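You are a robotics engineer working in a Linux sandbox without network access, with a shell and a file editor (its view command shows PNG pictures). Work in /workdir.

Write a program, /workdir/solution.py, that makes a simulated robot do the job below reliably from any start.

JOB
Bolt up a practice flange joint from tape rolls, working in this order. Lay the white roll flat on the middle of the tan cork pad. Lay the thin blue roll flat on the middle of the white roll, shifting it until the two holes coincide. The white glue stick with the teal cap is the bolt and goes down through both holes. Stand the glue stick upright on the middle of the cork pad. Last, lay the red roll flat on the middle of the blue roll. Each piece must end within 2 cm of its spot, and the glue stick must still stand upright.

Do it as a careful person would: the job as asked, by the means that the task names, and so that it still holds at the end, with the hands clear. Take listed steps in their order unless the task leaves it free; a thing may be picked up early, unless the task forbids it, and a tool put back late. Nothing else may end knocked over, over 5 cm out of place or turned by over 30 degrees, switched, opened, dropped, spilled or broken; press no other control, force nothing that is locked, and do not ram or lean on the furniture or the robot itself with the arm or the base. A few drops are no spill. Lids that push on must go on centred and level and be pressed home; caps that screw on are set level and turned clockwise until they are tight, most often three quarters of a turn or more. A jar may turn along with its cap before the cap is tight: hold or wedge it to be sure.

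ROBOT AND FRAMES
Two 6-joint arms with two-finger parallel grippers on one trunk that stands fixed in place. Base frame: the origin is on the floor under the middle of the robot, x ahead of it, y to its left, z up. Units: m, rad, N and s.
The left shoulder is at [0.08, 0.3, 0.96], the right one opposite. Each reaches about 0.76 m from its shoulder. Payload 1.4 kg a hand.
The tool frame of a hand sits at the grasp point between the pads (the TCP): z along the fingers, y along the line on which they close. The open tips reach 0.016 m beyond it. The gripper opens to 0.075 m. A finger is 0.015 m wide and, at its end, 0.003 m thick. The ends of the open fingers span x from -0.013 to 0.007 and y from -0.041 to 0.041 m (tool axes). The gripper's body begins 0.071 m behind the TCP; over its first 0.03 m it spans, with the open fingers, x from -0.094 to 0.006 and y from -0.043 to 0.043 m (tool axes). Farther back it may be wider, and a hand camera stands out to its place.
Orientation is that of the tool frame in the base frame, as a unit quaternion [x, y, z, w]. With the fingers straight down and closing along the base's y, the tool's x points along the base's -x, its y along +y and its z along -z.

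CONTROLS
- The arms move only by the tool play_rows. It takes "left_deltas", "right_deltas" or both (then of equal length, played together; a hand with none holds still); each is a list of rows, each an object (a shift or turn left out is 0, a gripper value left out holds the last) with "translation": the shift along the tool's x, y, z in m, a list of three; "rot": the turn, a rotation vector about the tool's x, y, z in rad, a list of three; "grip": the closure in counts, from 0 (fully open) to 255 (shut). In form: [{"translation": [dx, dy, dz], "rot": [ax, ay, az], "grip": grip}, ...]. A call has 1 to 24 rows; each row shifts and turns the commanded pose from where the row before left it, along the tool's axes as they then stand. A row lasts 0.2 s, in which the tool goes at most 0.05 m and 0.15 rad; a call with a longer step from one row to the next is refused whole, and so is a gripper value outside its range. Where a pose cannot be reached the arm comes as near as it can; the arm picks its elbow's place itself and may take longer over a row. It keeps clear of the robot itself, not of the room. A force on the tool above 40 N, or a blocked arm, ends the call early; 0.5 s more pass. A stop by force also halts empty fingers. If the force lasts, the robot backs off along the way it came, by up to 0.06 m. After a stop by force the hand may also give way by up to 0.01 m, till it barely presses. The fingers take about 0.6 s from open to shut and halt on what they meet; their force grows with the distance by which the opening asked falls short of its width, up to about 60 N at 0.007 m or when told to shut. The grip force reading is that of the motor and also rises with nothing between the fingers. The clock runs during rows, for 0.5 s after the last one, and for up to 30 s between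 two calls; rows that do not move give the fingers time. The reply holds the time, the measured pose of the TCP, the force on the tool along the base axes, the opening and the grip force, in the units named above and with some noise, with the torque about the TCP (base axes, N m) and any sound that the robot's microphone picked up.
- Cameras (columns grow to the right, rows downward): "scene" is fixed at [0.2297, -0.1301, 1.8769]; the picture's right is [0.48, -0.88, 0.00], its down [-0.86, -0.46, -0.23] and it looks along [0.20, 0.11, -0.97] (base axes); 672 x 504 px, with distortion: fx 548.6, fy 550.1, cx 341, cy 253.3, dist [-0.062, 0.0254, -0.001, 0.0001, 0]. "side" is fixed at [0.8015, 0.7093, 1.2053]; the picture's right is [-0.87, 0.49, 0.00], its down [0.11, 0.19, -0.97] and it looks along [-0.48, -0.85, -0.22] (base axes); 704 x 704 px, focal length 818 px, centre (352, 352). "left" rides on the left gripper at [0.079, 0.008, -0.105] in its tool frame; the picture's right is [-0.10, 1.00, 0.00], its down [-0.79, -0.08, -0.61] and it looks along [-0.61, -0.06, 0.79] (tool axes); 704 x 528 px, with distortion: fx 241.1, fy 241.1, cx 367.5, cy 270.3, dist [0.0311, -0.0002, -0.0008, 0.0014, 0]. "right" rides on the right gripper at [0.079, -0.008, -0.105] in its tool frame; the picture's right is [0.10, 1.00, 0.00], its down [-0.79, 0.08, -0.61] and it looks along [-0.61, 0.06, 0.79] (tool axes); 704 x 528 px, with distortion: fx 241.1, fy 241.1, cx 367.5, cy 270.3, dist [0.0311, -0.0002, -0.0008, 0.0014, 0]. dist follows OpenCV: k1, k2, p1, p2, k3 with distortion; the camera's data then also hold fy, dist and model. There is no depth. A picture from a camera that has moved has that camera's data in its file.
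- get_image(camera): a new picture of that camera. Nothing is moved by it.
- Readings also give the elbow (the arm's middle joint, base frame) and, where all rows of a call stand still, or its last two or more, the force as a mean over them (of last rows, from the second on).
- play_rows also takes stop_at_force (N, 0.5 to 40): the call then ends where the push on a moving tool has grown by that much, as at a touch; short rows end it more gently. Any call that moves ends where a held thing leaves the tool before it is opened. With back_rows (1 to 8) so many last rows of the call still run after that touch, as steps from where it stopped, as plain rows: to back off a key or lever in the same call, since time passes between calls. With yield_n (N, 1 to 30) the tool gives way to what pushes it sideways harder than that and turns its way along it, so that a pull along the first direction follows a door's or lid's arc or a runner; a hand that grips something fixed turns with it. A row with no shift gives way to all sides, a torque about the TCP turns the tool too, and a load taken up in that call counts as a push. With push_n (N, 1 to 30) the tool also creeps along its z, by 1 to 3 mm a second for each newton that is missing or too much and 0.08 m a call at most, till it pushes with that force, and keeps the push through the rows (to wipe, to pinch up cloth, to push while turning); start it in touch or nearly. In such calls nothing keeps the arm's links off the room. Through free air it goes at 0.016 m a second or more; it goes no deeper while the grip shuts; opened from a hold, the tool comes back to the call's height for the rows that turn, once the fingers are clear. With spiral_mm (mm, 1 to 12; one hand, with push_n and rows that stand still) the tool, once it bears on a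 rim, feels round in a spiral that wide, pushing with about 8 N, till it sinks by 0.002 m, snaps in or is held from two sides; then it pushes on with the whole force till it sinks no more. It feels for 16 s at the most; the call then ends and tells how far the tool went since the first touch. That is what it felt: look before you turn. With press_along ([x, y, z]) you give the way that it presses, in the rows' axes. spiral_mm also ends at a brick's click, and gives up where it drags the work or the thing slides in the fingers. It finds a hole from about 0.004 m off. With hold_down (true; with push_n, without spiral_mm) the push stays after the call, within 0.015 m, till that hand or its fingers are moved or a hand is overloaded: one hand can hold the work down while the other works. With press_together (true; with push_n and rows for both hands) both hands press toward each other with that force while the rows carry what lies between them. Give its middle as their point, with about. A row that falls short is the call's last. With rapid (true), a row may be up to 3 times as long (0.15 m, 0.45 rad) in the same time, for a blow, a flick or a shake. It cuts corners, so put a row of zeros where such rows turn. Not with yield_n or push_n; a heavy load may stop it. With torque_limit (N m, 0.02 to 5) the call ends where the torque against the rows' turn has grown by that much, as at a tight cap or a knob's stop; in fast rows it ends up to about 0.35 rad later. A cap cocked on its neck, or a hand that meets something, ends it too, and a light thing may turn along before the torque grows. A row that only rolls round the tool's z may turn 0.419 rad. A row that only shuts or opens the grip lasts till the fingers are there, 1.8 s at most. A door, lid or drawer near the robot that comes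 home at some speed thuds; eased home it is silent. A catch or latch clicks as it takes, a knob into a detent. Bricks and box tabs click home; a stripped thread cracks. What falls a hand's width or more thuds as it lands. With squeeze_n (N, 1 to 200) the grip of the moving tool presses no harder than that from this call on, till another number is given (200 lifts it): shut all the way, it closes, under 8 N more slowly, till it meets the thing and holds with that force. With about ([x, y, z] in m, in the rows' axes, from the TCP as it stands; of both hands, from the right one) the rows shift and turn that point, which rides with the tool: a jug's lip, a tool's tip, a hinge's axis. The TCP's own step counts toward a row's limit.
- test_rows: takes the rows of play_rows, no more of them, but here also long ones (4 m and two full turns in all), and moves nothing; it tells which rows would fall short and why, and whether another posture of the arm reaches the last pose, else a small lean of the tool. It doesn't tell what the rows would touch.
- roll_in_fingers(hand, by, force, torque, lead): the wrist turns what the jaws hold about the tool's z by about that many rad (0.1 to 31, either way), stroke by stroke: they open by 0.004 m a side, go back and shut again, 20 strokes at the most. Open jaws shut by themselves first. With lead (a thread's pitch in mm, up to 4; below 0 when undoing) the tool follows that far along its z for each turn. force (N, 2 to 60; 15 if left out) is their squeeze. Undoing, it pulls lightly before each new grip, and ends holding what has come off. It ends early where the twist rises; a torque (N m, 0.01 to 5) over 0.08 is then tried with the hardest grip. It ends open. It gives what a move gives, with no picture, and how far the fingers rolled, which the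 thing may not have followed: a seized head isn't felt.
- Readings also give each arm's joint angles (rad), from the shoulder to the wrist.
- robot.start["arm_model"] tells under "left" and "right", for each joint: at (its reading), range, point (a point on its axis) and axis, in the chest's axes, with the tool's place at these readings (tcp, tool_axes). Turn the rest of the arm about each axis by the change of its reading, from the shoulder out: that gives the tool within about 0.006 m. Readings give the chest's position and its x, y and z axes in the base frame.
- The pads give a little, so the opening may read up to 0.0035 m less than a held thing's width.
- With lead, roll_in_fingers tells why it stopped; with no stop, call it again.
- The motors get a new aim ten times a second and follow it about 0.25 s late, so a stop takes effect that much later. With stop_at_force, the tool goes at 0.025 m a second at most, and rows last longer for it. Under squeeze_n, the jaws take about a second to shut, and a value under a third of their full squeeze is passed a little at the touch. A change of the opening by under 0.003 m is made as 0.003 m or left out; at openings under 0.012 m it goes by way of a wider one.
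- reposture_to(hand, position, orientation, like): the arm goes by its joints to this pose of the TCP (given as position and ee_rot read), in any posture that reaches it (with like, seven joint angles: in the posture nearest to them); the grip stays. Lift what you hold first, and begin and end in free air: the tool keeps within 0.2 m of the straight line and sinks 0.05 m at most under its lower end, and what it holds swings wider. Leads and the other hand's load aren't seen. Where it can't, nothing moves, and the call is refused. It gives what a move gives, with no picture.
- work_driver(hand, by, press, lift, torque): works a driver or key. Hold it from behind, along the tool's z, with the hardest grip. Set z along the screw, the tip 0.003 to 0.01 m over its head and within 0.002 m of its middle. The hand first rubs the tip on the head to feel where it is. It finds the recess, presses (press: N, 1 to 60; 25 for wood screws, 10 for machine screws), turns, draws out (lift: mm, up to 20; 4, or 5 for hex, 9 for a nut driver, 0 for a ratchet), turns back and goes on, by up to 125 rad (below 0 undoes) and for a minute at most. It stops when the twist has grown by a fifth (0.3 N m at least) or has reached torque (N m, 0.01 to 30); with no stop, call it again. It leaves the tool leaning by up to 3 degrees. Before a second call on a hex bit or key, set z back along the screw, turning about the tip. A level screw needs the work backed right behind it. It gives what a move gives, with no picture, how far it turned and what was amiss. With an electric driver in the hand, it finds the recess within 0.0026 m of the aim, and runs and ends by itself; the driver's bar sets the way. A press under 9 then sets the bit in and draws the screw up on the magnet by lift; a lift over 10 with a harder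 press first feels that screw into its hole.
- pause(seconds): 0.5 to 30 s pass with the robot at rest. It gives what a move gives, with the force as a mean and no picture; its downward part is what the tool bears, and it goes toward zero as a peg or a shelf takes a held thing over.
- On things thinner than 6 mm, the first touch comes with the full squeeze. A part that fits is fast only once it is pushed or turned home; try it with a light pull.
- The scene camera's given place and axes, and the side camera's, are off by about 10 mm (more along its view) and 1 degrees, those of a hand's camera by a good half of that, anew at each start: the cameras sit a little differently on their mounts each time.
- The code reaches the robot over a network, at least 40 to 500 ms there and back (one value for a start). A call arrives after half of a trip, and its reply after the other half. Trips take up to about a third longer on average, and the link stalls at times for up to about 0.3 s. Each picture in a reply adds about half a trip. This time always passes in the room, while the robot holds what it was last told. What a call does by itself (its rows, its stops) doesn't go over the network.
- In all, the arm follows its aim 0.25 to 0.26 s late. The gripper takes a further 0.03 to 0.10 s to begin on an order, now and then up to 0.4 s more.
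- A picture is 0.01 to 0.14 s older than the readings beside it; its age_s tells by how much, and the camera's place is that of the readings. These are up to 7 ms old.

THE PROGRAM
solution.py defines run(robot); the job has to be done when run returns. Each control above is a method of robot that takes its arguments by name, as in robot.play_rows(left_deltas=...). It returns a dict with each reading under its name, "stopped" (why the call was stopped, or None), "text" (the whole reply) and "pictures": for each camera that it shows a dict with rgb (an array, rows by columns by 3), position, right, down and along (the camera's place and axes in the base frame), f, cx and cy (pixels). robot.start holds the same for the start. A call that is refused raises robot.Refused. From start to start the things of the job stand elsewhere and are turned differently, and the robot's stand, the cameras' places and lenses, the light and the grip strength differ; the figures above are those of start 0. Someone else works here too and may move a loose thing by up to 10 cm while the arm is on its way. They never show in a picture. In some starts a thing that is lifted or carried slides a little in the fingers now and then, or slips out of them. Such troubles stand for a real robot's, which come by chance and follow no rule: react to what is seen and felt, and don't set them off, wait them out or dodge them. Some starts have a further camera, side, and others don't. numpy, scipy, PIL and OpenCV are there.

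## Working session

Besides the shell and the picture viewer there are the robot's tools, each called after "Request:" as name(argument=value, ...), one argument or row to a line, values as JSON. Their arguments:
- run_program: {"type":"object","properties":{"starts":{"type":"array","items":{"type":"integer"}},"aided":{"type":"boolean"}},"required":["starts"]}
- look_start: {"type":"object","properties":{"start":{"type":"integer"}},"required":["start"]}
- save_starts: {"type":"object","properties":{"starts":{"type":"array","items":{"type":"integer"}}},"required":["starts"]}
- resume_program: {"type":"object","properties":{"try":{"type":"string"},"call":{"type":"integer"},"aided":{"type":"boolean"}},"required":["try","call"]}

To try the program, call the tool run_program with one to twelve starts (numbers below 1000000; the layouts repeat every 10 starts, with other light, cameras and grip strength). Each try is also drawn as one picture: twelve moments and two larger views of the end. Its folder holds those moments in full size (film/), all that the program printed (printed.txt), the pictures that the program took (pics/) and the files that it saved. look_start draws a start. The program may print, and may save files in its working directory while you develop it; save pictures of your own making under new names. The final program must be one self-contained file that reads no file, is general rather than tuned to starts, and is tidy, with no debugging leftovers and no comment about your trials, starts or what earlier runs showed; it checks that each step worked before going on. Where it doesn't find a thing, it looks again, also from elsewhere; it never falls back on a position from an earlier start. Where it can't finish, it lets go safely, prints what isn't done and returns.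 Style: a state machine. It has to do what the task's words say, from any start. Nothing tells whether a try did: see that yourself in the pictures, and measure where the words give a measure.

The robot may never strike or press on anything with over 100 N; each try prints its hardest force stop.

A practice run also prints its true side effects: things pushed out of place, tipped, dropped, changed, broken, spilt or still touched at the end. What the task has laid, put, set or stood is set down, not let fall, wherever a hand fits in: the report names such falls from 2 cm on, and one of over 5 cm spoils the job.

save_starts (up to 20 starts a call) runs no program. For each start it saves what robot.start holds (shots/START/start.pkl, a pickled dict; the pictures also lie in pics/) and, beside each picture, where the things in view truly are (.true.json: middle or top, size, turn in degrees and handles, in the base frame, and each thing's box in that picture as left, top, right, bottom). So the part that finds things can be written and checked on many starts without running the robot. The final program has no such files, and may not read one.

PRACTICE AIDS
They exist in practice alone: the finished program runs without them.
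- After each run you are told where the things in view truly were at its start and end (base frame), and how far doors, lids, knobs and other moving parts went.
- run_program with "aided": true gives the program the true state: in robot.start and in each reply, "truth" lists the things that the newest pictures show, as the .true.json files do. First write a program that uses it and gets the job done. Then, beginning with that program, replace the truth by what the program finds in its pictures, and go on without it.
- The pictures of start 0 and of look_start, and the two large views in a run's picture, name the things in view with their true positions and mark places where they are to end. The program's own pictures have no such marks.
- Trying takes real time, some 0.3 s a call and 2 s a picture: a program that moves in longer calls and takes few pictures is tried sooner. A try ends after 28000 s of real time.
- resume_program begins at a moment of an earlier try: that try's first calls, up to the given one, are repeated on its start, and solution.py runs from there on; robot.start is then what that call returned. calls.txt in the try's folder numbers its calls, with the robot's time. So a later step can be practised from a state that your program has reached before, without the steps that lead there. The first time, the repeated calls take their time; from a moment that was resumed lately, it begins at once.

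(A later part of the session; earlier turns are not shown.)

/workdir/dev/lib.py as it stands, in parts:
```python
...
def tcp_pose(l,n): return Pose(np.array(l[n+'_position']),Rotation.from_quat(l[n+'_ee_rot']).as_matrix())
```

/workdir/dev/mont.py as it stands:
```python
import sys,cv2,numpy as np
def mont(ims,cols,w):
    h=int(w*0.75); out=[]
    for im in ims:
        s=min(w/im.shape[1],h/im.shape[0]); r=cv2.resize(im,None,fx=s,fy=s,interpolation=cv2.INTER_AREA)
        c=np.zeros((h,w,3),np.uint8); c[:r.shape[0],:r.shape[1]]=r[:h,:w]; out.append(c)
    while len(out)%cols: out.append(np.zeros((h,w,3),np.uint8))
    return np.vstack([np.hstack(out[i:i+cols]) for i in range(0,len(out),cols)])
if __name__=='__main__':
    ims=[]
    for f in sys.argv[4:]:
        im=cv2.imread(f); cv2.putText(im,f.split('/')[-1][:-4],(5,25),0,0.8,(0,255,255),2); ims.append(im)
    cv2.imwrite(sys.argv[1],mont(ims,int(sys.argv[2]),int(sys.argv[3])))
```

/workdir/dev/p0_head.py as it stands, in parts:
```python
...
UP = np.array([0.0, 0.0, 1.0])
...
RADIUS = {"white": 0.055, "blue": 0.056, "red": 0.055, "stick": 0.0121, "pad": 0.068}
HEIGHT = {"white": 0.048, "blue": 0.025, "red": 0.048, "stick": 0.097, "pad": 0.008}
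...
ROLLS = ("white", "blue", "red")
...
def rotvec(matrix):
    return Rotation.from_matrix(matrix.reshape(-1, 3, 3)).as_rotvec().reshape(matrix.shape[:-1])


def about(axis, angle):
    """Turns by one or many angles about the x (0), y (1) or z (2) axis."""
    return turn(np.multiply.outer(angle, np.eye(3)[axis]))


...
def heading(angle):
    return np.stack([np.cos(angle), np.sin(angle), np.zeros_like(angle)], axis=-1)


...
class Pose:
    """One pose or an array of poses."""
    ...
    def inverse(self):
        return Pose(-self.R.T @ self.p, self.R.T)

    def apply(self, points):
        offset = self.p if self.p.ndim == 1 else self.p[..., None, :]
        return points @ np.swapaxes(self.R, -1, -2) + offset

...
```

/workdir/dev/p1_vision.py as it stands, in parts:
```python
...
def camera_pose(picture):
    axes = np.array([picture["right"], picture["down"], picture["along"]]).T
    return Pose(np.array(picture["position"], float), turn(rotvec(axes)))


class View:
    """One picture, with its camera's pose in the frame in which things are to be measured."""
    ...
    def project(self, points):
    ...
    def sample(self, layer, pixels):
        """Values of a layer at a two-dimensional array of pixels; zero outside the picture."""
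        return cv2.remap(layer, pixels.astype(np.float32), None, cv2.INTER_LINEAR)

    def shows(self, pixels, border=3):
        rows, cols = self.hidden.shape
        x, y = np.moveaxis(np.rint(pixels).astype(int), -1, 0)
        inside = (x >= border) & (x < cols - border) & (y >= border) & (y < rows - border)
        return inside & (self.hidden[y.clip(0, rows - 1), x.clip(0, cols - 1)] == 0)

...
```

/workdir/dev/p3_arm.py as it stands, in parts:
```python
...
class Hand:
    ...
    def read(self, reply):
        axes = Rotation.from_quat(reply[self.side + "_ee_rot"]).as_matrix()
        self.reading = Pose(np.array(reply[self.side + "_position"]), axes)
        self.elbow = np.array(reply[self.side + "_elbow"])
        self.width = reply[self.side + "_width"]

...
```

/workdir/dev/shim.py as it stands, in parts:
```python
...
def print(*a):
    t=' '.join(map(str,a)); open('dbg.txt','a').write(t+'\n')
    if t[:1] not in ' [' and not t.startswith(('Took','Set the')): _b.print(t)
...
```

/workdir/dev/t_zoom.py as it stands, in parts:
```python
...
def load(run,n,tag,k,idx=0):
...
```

View /workdir/m.png

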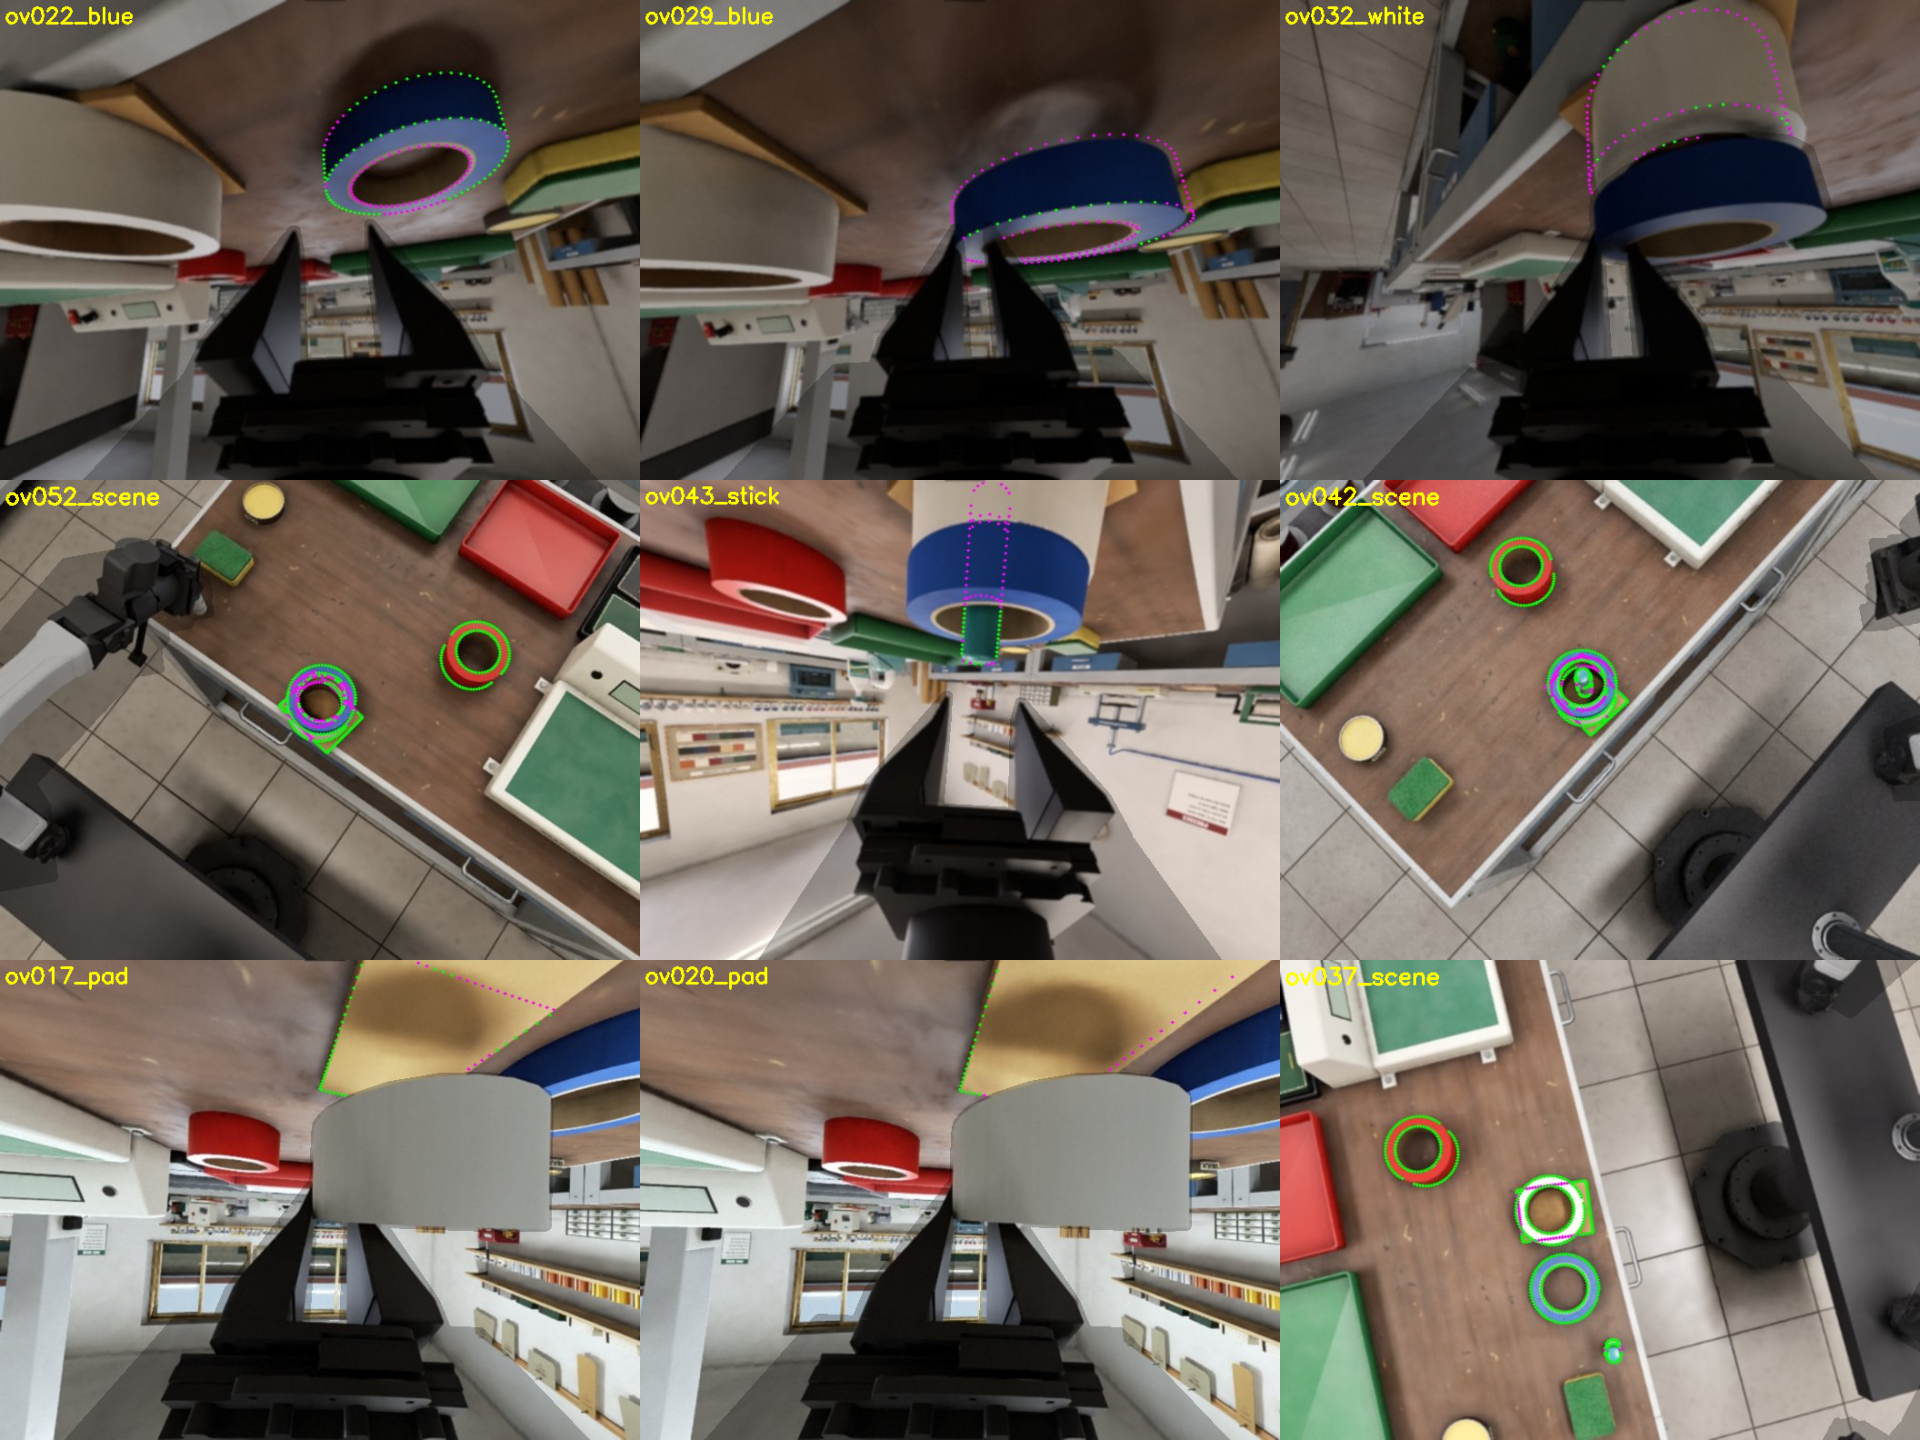

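```bash
cd /workdir; cp solution.py dev/old007.py; cp -r dev /tmp/dev_backup_007; ls runs/007_start5/pics | head -8; head -5 runs/007_start5/calls.txt; cat runs/007_start5/pics/*003*.json | head -5 | cut -c1-700; nproc; free -g | head -2; cat dev/lib.py dev/base.py dev/t_plan.py
```

```text
000_left.json
000_left.png
000_right.json
000_right.png
000_scene.json
000_scene.png
000_side.json
000_side.png
1 1.7 s play_rows
2 3.7 s play_rows
3 5.3 s play_rows
4 7.6 s play_rows
5 7.7 s get_image
2
               total        used        free      shared  buff/cache   available
Mem:               3           0           3           0           0           3
import glob,pickle,json,sys,time
for _f in sorted(glob.glob('/workdir/dev/p[0-9]_*.py')): exec(compile(open(_f).read(),_f,'exec'))
np.set_printoptions(precision=4,suppress=True,linewidth=170)
from mont import mont
def overlay(im,view,model,pose,col=(0,255,0)):
    pts,px,n,c,cr=laid_out(view,model,pose)
    off,w=find_edges(view,px,n,c,cr,2.5)
    for p,o,ww,s in zip(px,off,w,view.shows(px)):
        if s: cv2.circle(im,tuple(np.rint(p*16).astype(int).tolist()),18,col if (ww>.5 and abs(o)<1.5) else (255,0,255),-1,cv2.LINE_AA,4)
    return im
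def bgr(pic): return np.ascontiguousarray(pic['rgb'][...,::-1])
def tcp_pose(l,n): return Pose(np.array(l[n+'_position']),Rotation.from_quat(l[n+'_ee_rot']).as_matrix())
import numpy as np, pickle, cv2
from scipy.spatial.transform import Rotation as Rot
np.set_printoptions(precision=4,suppress=True,linewidth=160)
def tool(psi,th,roll=0):
    z=np.array([np.sin(th)*np.cos(psi),np.sin(th)*np.sin(psi),-np.cos(th)])
    y=np.array([-np.sin(psi),np.cos(psi),0])
    return np.c_[np.cross(y,z),y,z]@Rot.from_rotvec([0,0,roll]).as_matrix()
LOG=[]
class H:
    def __init__(s,robot,n):
        s.r=robot;s.n=n;s.last=robot.start;s.p,s.R=s.pose();s.grip=0
    def pose(s):
        return np.array(s.last[s.n+'_position']),Rot.from_quat(s.last[s.n+'_ee_rot']).as_matrix()
    def go(s,p=None,R=None,grip=None,v=0.03,w=0.12,hold=0,tag='',**kw):
        p=s.p if p is None else np.array(p,float);R=s.R if R is None else R
        if grip is not None:s.grip=grip
        rv=Rot.from_matrix(s.R.T@R).as_rotvec()
        n=int(max(1,np.ceil(np.linalg.norm(p-s.p)/v),np.ceil(np.linalg.norm(rv)/w)))
        rows=[];Rk=s.R
        for i in range(n):
            rows.append(dict(translation=(Rk.T@(p-s.p)/n).tolist(),rot=(rv/n).tolist(),grip=int(s.grip)))
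            Rk=Rk@Rot.from_rotvec(rv/n).as_matrix()
        rows+=[dict(grip=int(s.grip))]*hold
        for i in range(0,len(rows),24):
            s.last=s.r.play_rows(**{s.n+'_deltas':rows[i:i+24]},**kw)
        s.p,s.R=p,R
        s.show(tag)
    def show(s,tag=''):
        pm,Rm=s.pose();l=s.last
        print(f"{tag:8s} t={l['clock']:.1f} cmd",s.p,'err mm',((pm-s.p)*1e3).round(1),'deg',np.degrees(Rot.from_matrix(Rm@s.R.T).as_rotvec()).round(1),'F',l[s.n+'_wrist_force'],'w',l[s.n+'_width'],l[s.n+'_gripper_force'],l['stopped'] or '')
    def pic(s,cam=None,tag=''):
        cam=cam or s.n
        r=s.r.get_image(camera=cam)
        LOG.append(dict(tag=tag,cam=cam,reply=r,last={k:v for k,v in s.last.items() if k!='pictures'}))
        return r
def things(reply):
    t=reply['truth']; t=t['things'] if isinstance(t,dict) else t
    rolls=sorted([o for o in t if o['name']=='parcel tape roll'],key=lambda o:o['centre'][0])
    d={'white':rolls[0],'red':rolls[-1]}
    for o in t:
        for k,n in (('blue','masking tape'),('pad','cork pad'),('glue','glue stick')):
            if o['name']==n:d[k]=o
    return {k:np.array(v['centre']) for k,v in d.items()}
def save():
    pickle.dump(LOG,open('log.pkl','wb'))
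from lib import *
from base import things
class R: pass
def world(s):
    d=pickle.load(open(f'../shots/{s}/start.pkl','rb')); r=R(); r.start=d
    T=things({'truth':json.load(open(f'../shots/{s}/pics/000_scene.true.json'))}); T['stick']=T.pop('glue')
    p=d['pictures']['scene']; cam=camera_pose(p); v=View(p,cam); b=Bench()
    cam=overhead_pose(p); v=View(p,cam); f=b.find(v,'white'); v=View(p,cam.shifted(T['white']-f.p))
    b.parts={k:Pose(c,np.eye(3)) for k,c in T.items()}; b.parts['pad']=b.find(v,'pad')
    hands=[Hand(r,n) for n in('left','right')]
    for h in hands: h.doubt*=0.01; h.hide_in(v)
    b.map_things(v)
    return b,hands
def desc(p):
    if p is None: return 'NONE'
    z=p.tool.axis; rad=p.tool.p-p.hand.shoulder
    return f"{p.hand.side[0]} cost {p.cost:.2f} tilt {np.degrees(np.arccos(-z[2])):.0f} off {np.degrees(np.arctan2(z[1],z[0])-np.arctan2(rad[1],rad[0])):.0f} roll {np.degrees(np.arcsin(p.tool.R[2,1])):.0f} slack {p.hand.slack(p.tool)*1e3:.0f} goal {p.goal.p[:2].round(3)}"
if __name__=='__main__':
  for s in map(int,sys.argv[1:]):
    b,hands=world(s); h=hands[0]
    for name in STEPS:
        for it in range(2):
            t0=time.time(); p=Mover(b,hands,name).best(); kind='none' if p is None else 'drag' if p.dragged else 'direct' if apart(p.goal.p,b.seat(name).p)<.001 else 'relay'
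            print(s,name,kind,desc(p),round(time.time()-t0,1))
            if p is None: break
            b.parts[name]=p.goal
            if kind=='direct': breakcat: 'runs/007_start5/pics/*003*.json': No such file or directory
```

```bash
cd /workdir; ls runs/007_start5/pics | sed -n 9,24p; ls runs/007_start5/pics | wc -l; grep -c get_image runs/007_start5/calls.txt; python - <<'E'
import pickle
d=pickle.load(open('runs/007_start5/log.pkl','rb'))
for n,k,r in d['log'][:14]: print(n,list(k),list(r.get('pictures',{})))
print(d['log'][4][2])
print(d['log'][121][2]['text'])
E
```

```text
006_scene.json
006_scene.png
010_left.json
010_left.png
012_left.json
012_left.png
013_left.json
013_left.png
018_right.json
018_right.png
021_right.json
021_right.png
022_right.json
022_right.png
024_scene.json
024_scene.png
120
56
play_rows ['left_deltas'] []
play_rows ['left_deltas'] []
play_rows ['right_deltas'] []
play_rows ['right_deltas'] []
get_image ['camera'] ['scene']
play_rows ['left_deltas'] []
play_rows ['left_deltas'] []
get_image ['camera'] ['left']
play_rows ['left_deltas'] []
get_image ['camera'] ['left']
get_image ['camera'] ['left']
play_rows ['left_deltas'] []
play_rows ['right_deltas'] []
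play_rows ['right_deltas'] []
{'stopped': None, 'text': 'taken', 'taken': '', 'pictures': {'scene': {'position': array([ 0.343 , -0.0913,  1.8632]), 'right': array([ 0.5657, -0.8246,  0.    ]), 'down': array([-0.8082, -0.5545, -0.1982]), 'along': array([ 0.1635,  0.1122, -0.9802]), 'f': 584.6, 'cx': 341.0, 'cy': 253.3, 'fy': 586.2, 'dist': array([-0.062 ,  0.0254, -0.001 ,  0.0001,  0.    ]), 'model': 'radial', 'age_s': 0.032}}}
clock: 193.7
left_position: [0.5382, 0.1199, 1.089]
left_ee_rot: [0.052, 0.906, -0.066, 0.415]
left_wrist_force: [0.6, 0.3, 0.8]
left_torque: [0.0, 0.02, 0.0]
left_width: 0.0
left_gripper_force: 7.3
left_joint angles: [0.384, 0.368, 0.0, 1.154, 0.759, 1.7, 0.211]
left_elbow: [0.1668, 0.2569, 1.2061]
right_position: [0.2646, -0.4452, 0.9996]
right_ee_rot: [0.294, 0.949, -0.009, 0.111]
right_wrist_force: [-0.7, 0.0, 0.3]
right_torque: [-0.03, -0.02, 0.02]
right_width: 0.0374
right_gripper_force: 0.1
right_joint angles: [-0.648, -0.11, 0.0, 1.836, 1.199, 1.513, -0.042]
right_elbow: [0.0529, -0.2951, 1.2221]
left joints allow a turn about the tool's z of: [2.269, -1.745]
chest position: [0.0001, -0.0001, 0.96]
chest axes: [[1.0, 0.0, 0.0], [0.0, 1.0, 0.0], [0.0, 0.0, 1.0]]
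heard: thud, thud, thud
stopped in row 15 (left hand): the held thing left the tool; the commanded pose is now the measured one
```

```bash
mkdir -p /workdir/data; cd /workdir/dev; cat > replay.py <<'E'
"""python replay.py SOLUTION RUN... : replays logged replies through that solution; dumps hand views + sight calls."""
import sys,pickle,glob,os,cv2,numpy as np,copy
def load(run):
    d=pickle.load(open(run+'/log.pkl','rb'))
    files=sorted(f for f in glob.glob(run+'/pics/*.png') if not os.path.basename(f).startswith('000'))
    for c,p in d['start']['pictures'].items(): p['rgb']=cv2.imread(f'{run}/pics/000_{c}.png')[...,::-1]
    i=0
    for n,k,r in d['log']:
        for c,p in r.get('pictures',{}).items():
            assert files[i].endswith(c+'.png'); p['file']=os.path.abspath(files[i]); i+=1
    return d
class End(BaseException): pass
class Fake:
    class Refused(Exception): pass
    def __init__(s,d): s.start=d['start']; s.log=d['log']; s.i=0
    def __getattr__(s,n):
        def f(**k):
            if s.i>=len(s.log) or s.log[s.i][0]!=n: print('diverged at',s.i,n); raise End
            r=s.log[s.i][2]; s.i+=1
            if r.get('pictures'): r=dict(r,pictures={c:dict(p,rgb=cv2.imread(p['file'])[...,::-1]) for c,p in r['pictures'].items()})
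            return r
        return f
def module(path):
    src=open(path).read().split('# ---- dev shim')[0]; g={'__name__':'builtins'}; exec(compile(src,path,'exec'),g); return g
if __name__=='__main__':
  for run in sys.argv[2:]:
    g=module(sys.argv[1]); g['print']=lambda *a:None; d=load(run); rob=Fake(d); job=g['Job'](rob); out=[]
    P=lambda p:None if p is None else (p.p.copy(),p.R.copy())
    _view=g['Hand'].view
    def view(h):
        v=_view(h); pic=rob.log[rob.i-1][2]['pictures'][h.side]
        out.append(dict(run=run,call=rob.i,pic=pic,side=h.side,pose=P(h.pose),reading=P(h.reading),mount=P(h.mount),width=h.width,held=h.held,hold=P(h.hold),doubt=h.doubt.copy(),offset=h.offset.copy(),parts={k:P(p) for k,p in job.bench.parts.items()},sights=[]))
        return v
    g['Hand'].view=view
    _s=g['Job'].sight
    def sight(v,name,guess,*a,**k):
        f=_s(v,name,guess,*a,**k); out[-1]['sights'].append(dict(name=name,guess=P(guess),cam=P(v.camera),fit=f and P(f.pose),share=f and f.share)); return f
    g['Job'].sight=staticmethod(sight)
    job.troubles=g['MOST_TROUBLES']-5
    try: job.run()
    except End: pass
    pickle.dump(out,open('/workdir/data/'+os.path.basename(run)+'.pkl','wb')); print(run,len(out),rob.i,len(rob.log),flush=True)
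E
cd /workdir; (python dev/replay.py dev/old007.py runs/007_start{1,2,3,4,5} > /tmp/r1.txt 2>&1 &  python dev/replay.py dev/old007.py runs/007_start{6,7,8,9} runs/006_start0 > /tmp/r2.txt 2>&1; wait); cat /tmp/r1.txt /tmp/r2.txt
```

```text
diverged at 72 play_rows
runs/007_start1 17 72 205
diverged at 127 play_rows
runs/007_start2 24 127 223
diverged at 143 play_rows
runs/007_start3 31 143 236
diverged at 84 play_rows
runs/007_start4 17 84 228
runs/007_start5 34 155 155
runs/007_start6 29 137 137
diverged at 136 play_rows
runs/007_start7 27 136 214
diverged at 158 play_rows
runs/007_start8 31 158 249
runs/007_start9 17 98 109
runs/006_start0 29 135 135
```

```bash
cd /workdir/dev; cat > data.py <<'E'
from lib import *
import os
def PP(t): return None if t is None else Pose(*t)
def items(pat='*'):
    for f in sorted(glob.glob(f'/workdir/data/{pat}.pkl')):
        for it in pickle.load(open(f,'rb')):
            it['pic']=dict(it['pic']); yield it
def picture(it): return dict(it['pic'],rgb=cv2.imread(it['pic']['file'])[...,::-1])
E
cat > e5.py <<'E'
from data import *
from replay import load
# drift between last reading and the picture's camera pose
D=[]
for run in sorted(glob.glob('../runs/007*')):
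    d=load(run)
    for it in items(os.path.basename(run)):
        s=it['side']; m=tcp_pose(d['start'],s).inverse()@camera_pose(d['start']['pictures'][s])
        r=camera_pose(it['pic'])@m.inverse(); o=PP(it['reading']); D.append(np.append((r.p-o.p)*1e3,np.degrees(rotvec(r.R@o.R.T))))
D=np.array(D); print(np.abs(D).max(0),D.std(0),np.percentile(np.linalg.norm(D[:,:3],axis=1),[50,90,99]))
E
python e5.py
```

```text
[1.3604 1.7905 2.0947 0.1687 0.312  0.3585] [0.4432 0.3902 0.5532 0.0616 0.0821 0.0917] [0.6896 1.1511 1.9775]
```

```bash
cd /workdir/dev; cat > e6.py <<'E'
from data import *
import matplotlib; matplotlib.use('Agg'); import matplotlib.pyplot as plt
rows=[]
def grey(rgb):
    px=rgb[::6,::6].reshape(-1,3)+4.; px=px[(px.max(1)<245)&(px.min(1)>45)]
    uv=np.log(px[:,[0,2]]/px[:,[1]]); c=np.zeros(2)
    for s in (0.15,0.1,0.07,0.07,0.05):
        w=np.exp(-0.5*np.sum((uv-c)**2,1)/s**2); c=w@uv/w.sum()
    return c,np.percentile(px[w>0.3,1],[50,90])
for it in items():
    pic=picture(it); c,lev=grey(pic['rgb'].astype(float))
    for s in it['sights']:
        if s['name']!='white': continue
        pose=PP(s['fit'] or s['guess']); v=View(pic,PP(s['cam'])); eye=pose.inverse().apply(v.camera.p); b=np.arctan2(eye[1],eye[0])
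        pts=pose.apply(np.array([0.055*heading(b+a)+z*UP for a in(-.9,-.45,0,.45,.9) for z in(-.015,0.01)])); px=v.project(pts); ok=v.shows(px)
        if it['held'] not in (None,'white') or not ok.any(): continue
        col=v.sample(v.rgb,px[None])[0][ok]+4
        for q in col: rows.append((int(it['run'][-1]),it['side']=='left',np.log(q[0]/q[1]),np.log(q[2]/q[1]),q[1],*c,*lev))
A=np.array(rows)
for s in range(10):
  for l in (0,1):
    a=A[(A[:,0]==s)&(A[:,1]==l)]
    if len(a): print(s,l,len(a),'u',np.percentile(a[:,2],[5,50,95]).round(2),'v',np.percentile(a[:,3],[5,50,95]).round(2),'g',np.percentile(a[:,4],[5,50,95]).round(),'wb',np.median(a[:,5:7],0).round(2),a[:,5:7].std(0).round(2),np.median(a[:,7:],0).round())
E
python e6.py
```

```text
Traceback (most recent call last):
  File "/workdir/dev/e6.py", line 2, in <module>
    import matplotlib; matplotlib.use('Agg'); import matplotlib.pyplot as plt
    ^^^^^^^^^^^^^^^^^
ModuleNotFoundError: No module named 'matplotlib'
```

```bash
cd /workdir/dev; sed -i '/matplotlib/d' e6.py; python e6.py
```

```text
0 0 88 u [0.02 0.04 0.1 ] v [-0.1  -0.06 -0.04] g [ 92. 129. 157.] wb [-0.  0.] [0.01 0.  ] [147. 206.]
0 1 10 u [0.   0.03 0.04] v [-0.07 -0.05 -0.04] g [104. 142. 158.] wb [-0.01 -0.01] [0. 0.] [138. 189.]
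1 0 160 u [0.12 0.15 0.2 ] v [-0.3  -0.25 -0.2 ] g [ 94. 130. 174.] wb [ 0.1  -0.15] [0.   0.01] [170. 208.]
1 1 10 u [0.03 0.06 0.1 ] v [-0.2  -0.16 -0.12] g [128. 164. 184.] wb [ 0.03 -0.1 ] [0. 0.] [163. 203.]
2 0 80 u [0.05 0.06 0.12] v [-0.18 -0.13 -0.08] g [118. 144. 192.] wb [ 0.03 -0.06] [0. 0.] [179. 222.]
2 1 10 u [0.06 0.09 0.13] v [-0.21 -0.16 -0.1 ] g [103. 143. 165.] wb [ 0.05 -0.09] [0. 0.] [149. 181.]
3 0 110 u [0.08 0.1  0.16] v [-0.19 -0.13 -0.11] g [100. 144. 185.] wb [ 0.08 -0.1 ] [0. 0.] [158. 207.]
3 1 10 u [0.09 0.13 0.18] v [-0.2  -0.16 -0.1 ] g [116. 168. 199.] wb [ 0.11 -0.12] [0. 0.] [151. 186.]
4 0 160 u [0.13 0.14 0.19] v [-0.25 -0.21 -0.19] g [ 90. 119. 162.] wb [ 0.1  -0.13] [0. 0.] [146. 204.]
4 1 10 u [0.07 0.09 0.13] v [-0.23 -0.18 -0.17] g [102. 148. 164.] wb [ 0.05 -0.12] [0. 0.] [143. 184.]
5 0 80 u [0.03 0.04 0.07] v [-0.13 -0.11 -0.08] g [ 92. 147. 178.] wb [ 0.01 -0.06] [0. 0.] [156. 224.]
5 1 10 u [0.08 0.1  0.12] v [-0.17 -0.14 -0.11] g [ 78. 102. 120.] wb [ 0.05 -0.06] [0. 0.] [ 93. 138.]
6 0 73 u [0.02 0.04 0.08] v [-0.14 -0.12 -0.1 ] g [ 90. 121. 145.] wb [-0.01 -0.05] [0.   0.01] [139. 187.]
6 1 10 u [0.04 0.07 0.08] v [-0.14 -0.12 -0.08] g [ 86. 128. 164.] wb [ 0.03 -0.06] [0. 0.] [125. 178.]
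7 0 70 u [0.08 0.1  0.15] v [-0.16 -0.13 -0.1 ] g [111. 143. 183.] wb [ 0.06 -0.06] [0.01 0.  ] [162. 217.]
7 1 10 u [0.03 0.05 0.08] v [-0.13 -0.1  -0.08] g [125. 173. 187.] wb [ 0.02 -0.05] [0. 0.] [158. 202.]
8 0 70 u [0.09 0.11 0.16] v [-0.16 -0.12 -0.09] g [115. 147. 173.] wb [ 0.09 -0.07] [0. 0.] [153. 205.]
8 1 10 u [0.   0.03 0.05] v [-0.07 -0.05 -0.04] g [135. 189. 212.] wb [-0.01 -0.01] [0. 0.] [162. 218.]
9 0 160 u [-0.02  0.01  0.06] v [-0.1  -0.06 -0.02] g [134. 188. 225.] wb [-0.   -0.04] [0.01 0.01] [184. 227.]
9 1 10 u [0.01 0.03 0.06] v [-0.11 -0.08 -0.05] g [123. 166. 177.] wb [ 0.01 -0.04] [0. 0.] [138. 184.]
```

```bash
cd /workdir/dev; cat > e7.py <<'E'
from data import *
# unwarp the top faces of well fitted rolls
ims=[]; prof={}
for name in ROLLS:
    n=0; last=None
    for it in items():
        for s in it['sights']:
            if s['name']!=name or not s['fit'] or it['held']: continue
            pose=PP(s['fit']); cam=PP(s['cam']); e=cam.p-pose.p; el=np.degrees(np.arcsin(e[2]/np.linalg.norm(e)))
            if el>24 and np.linalg.norm(e)<0.24 and n<6 and last!=it['run']:
                last=it['run']; n+=1; v=View(picture(it),cam); v.rgb=picture(it)['rgb'].astype(np.float32)
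                b=np.arctan2(e[1],e[0]); x,y=np.meshgrid(np.linspace(-.07,.07,300),np.linspace(-.07,.07,300))
                pts=pose.apply(np.dstack([x,y,0*x+HEIGHT[name]/2])@about(2,b+np.pi/2).T@np.diag([1,1,1])); im=v.sample(v.rgb,v.project(pts))[...,::-1].astype(np.uint8).copy()
                for r in (.0384,.0414,RADIUS[name]):
                    for a in np.arange(0,6.28,.3): im[int(149.5+r/.07*149.5*np.sin(a)+.5),int(149.5+r/.07*149.5*np.cos(a)+.5)]=(0,255,0)
                ims.append(im)
    while len(ims)%6: ims.append(np.zeros((300,300,3),np.uint8))
cv2.imwrite('../m.png',np.vstack([np.hstack(ims[i:i+6]) for i in range(0,len(ims),6)]))
E
python e7.py
```

```text
(no output)
```

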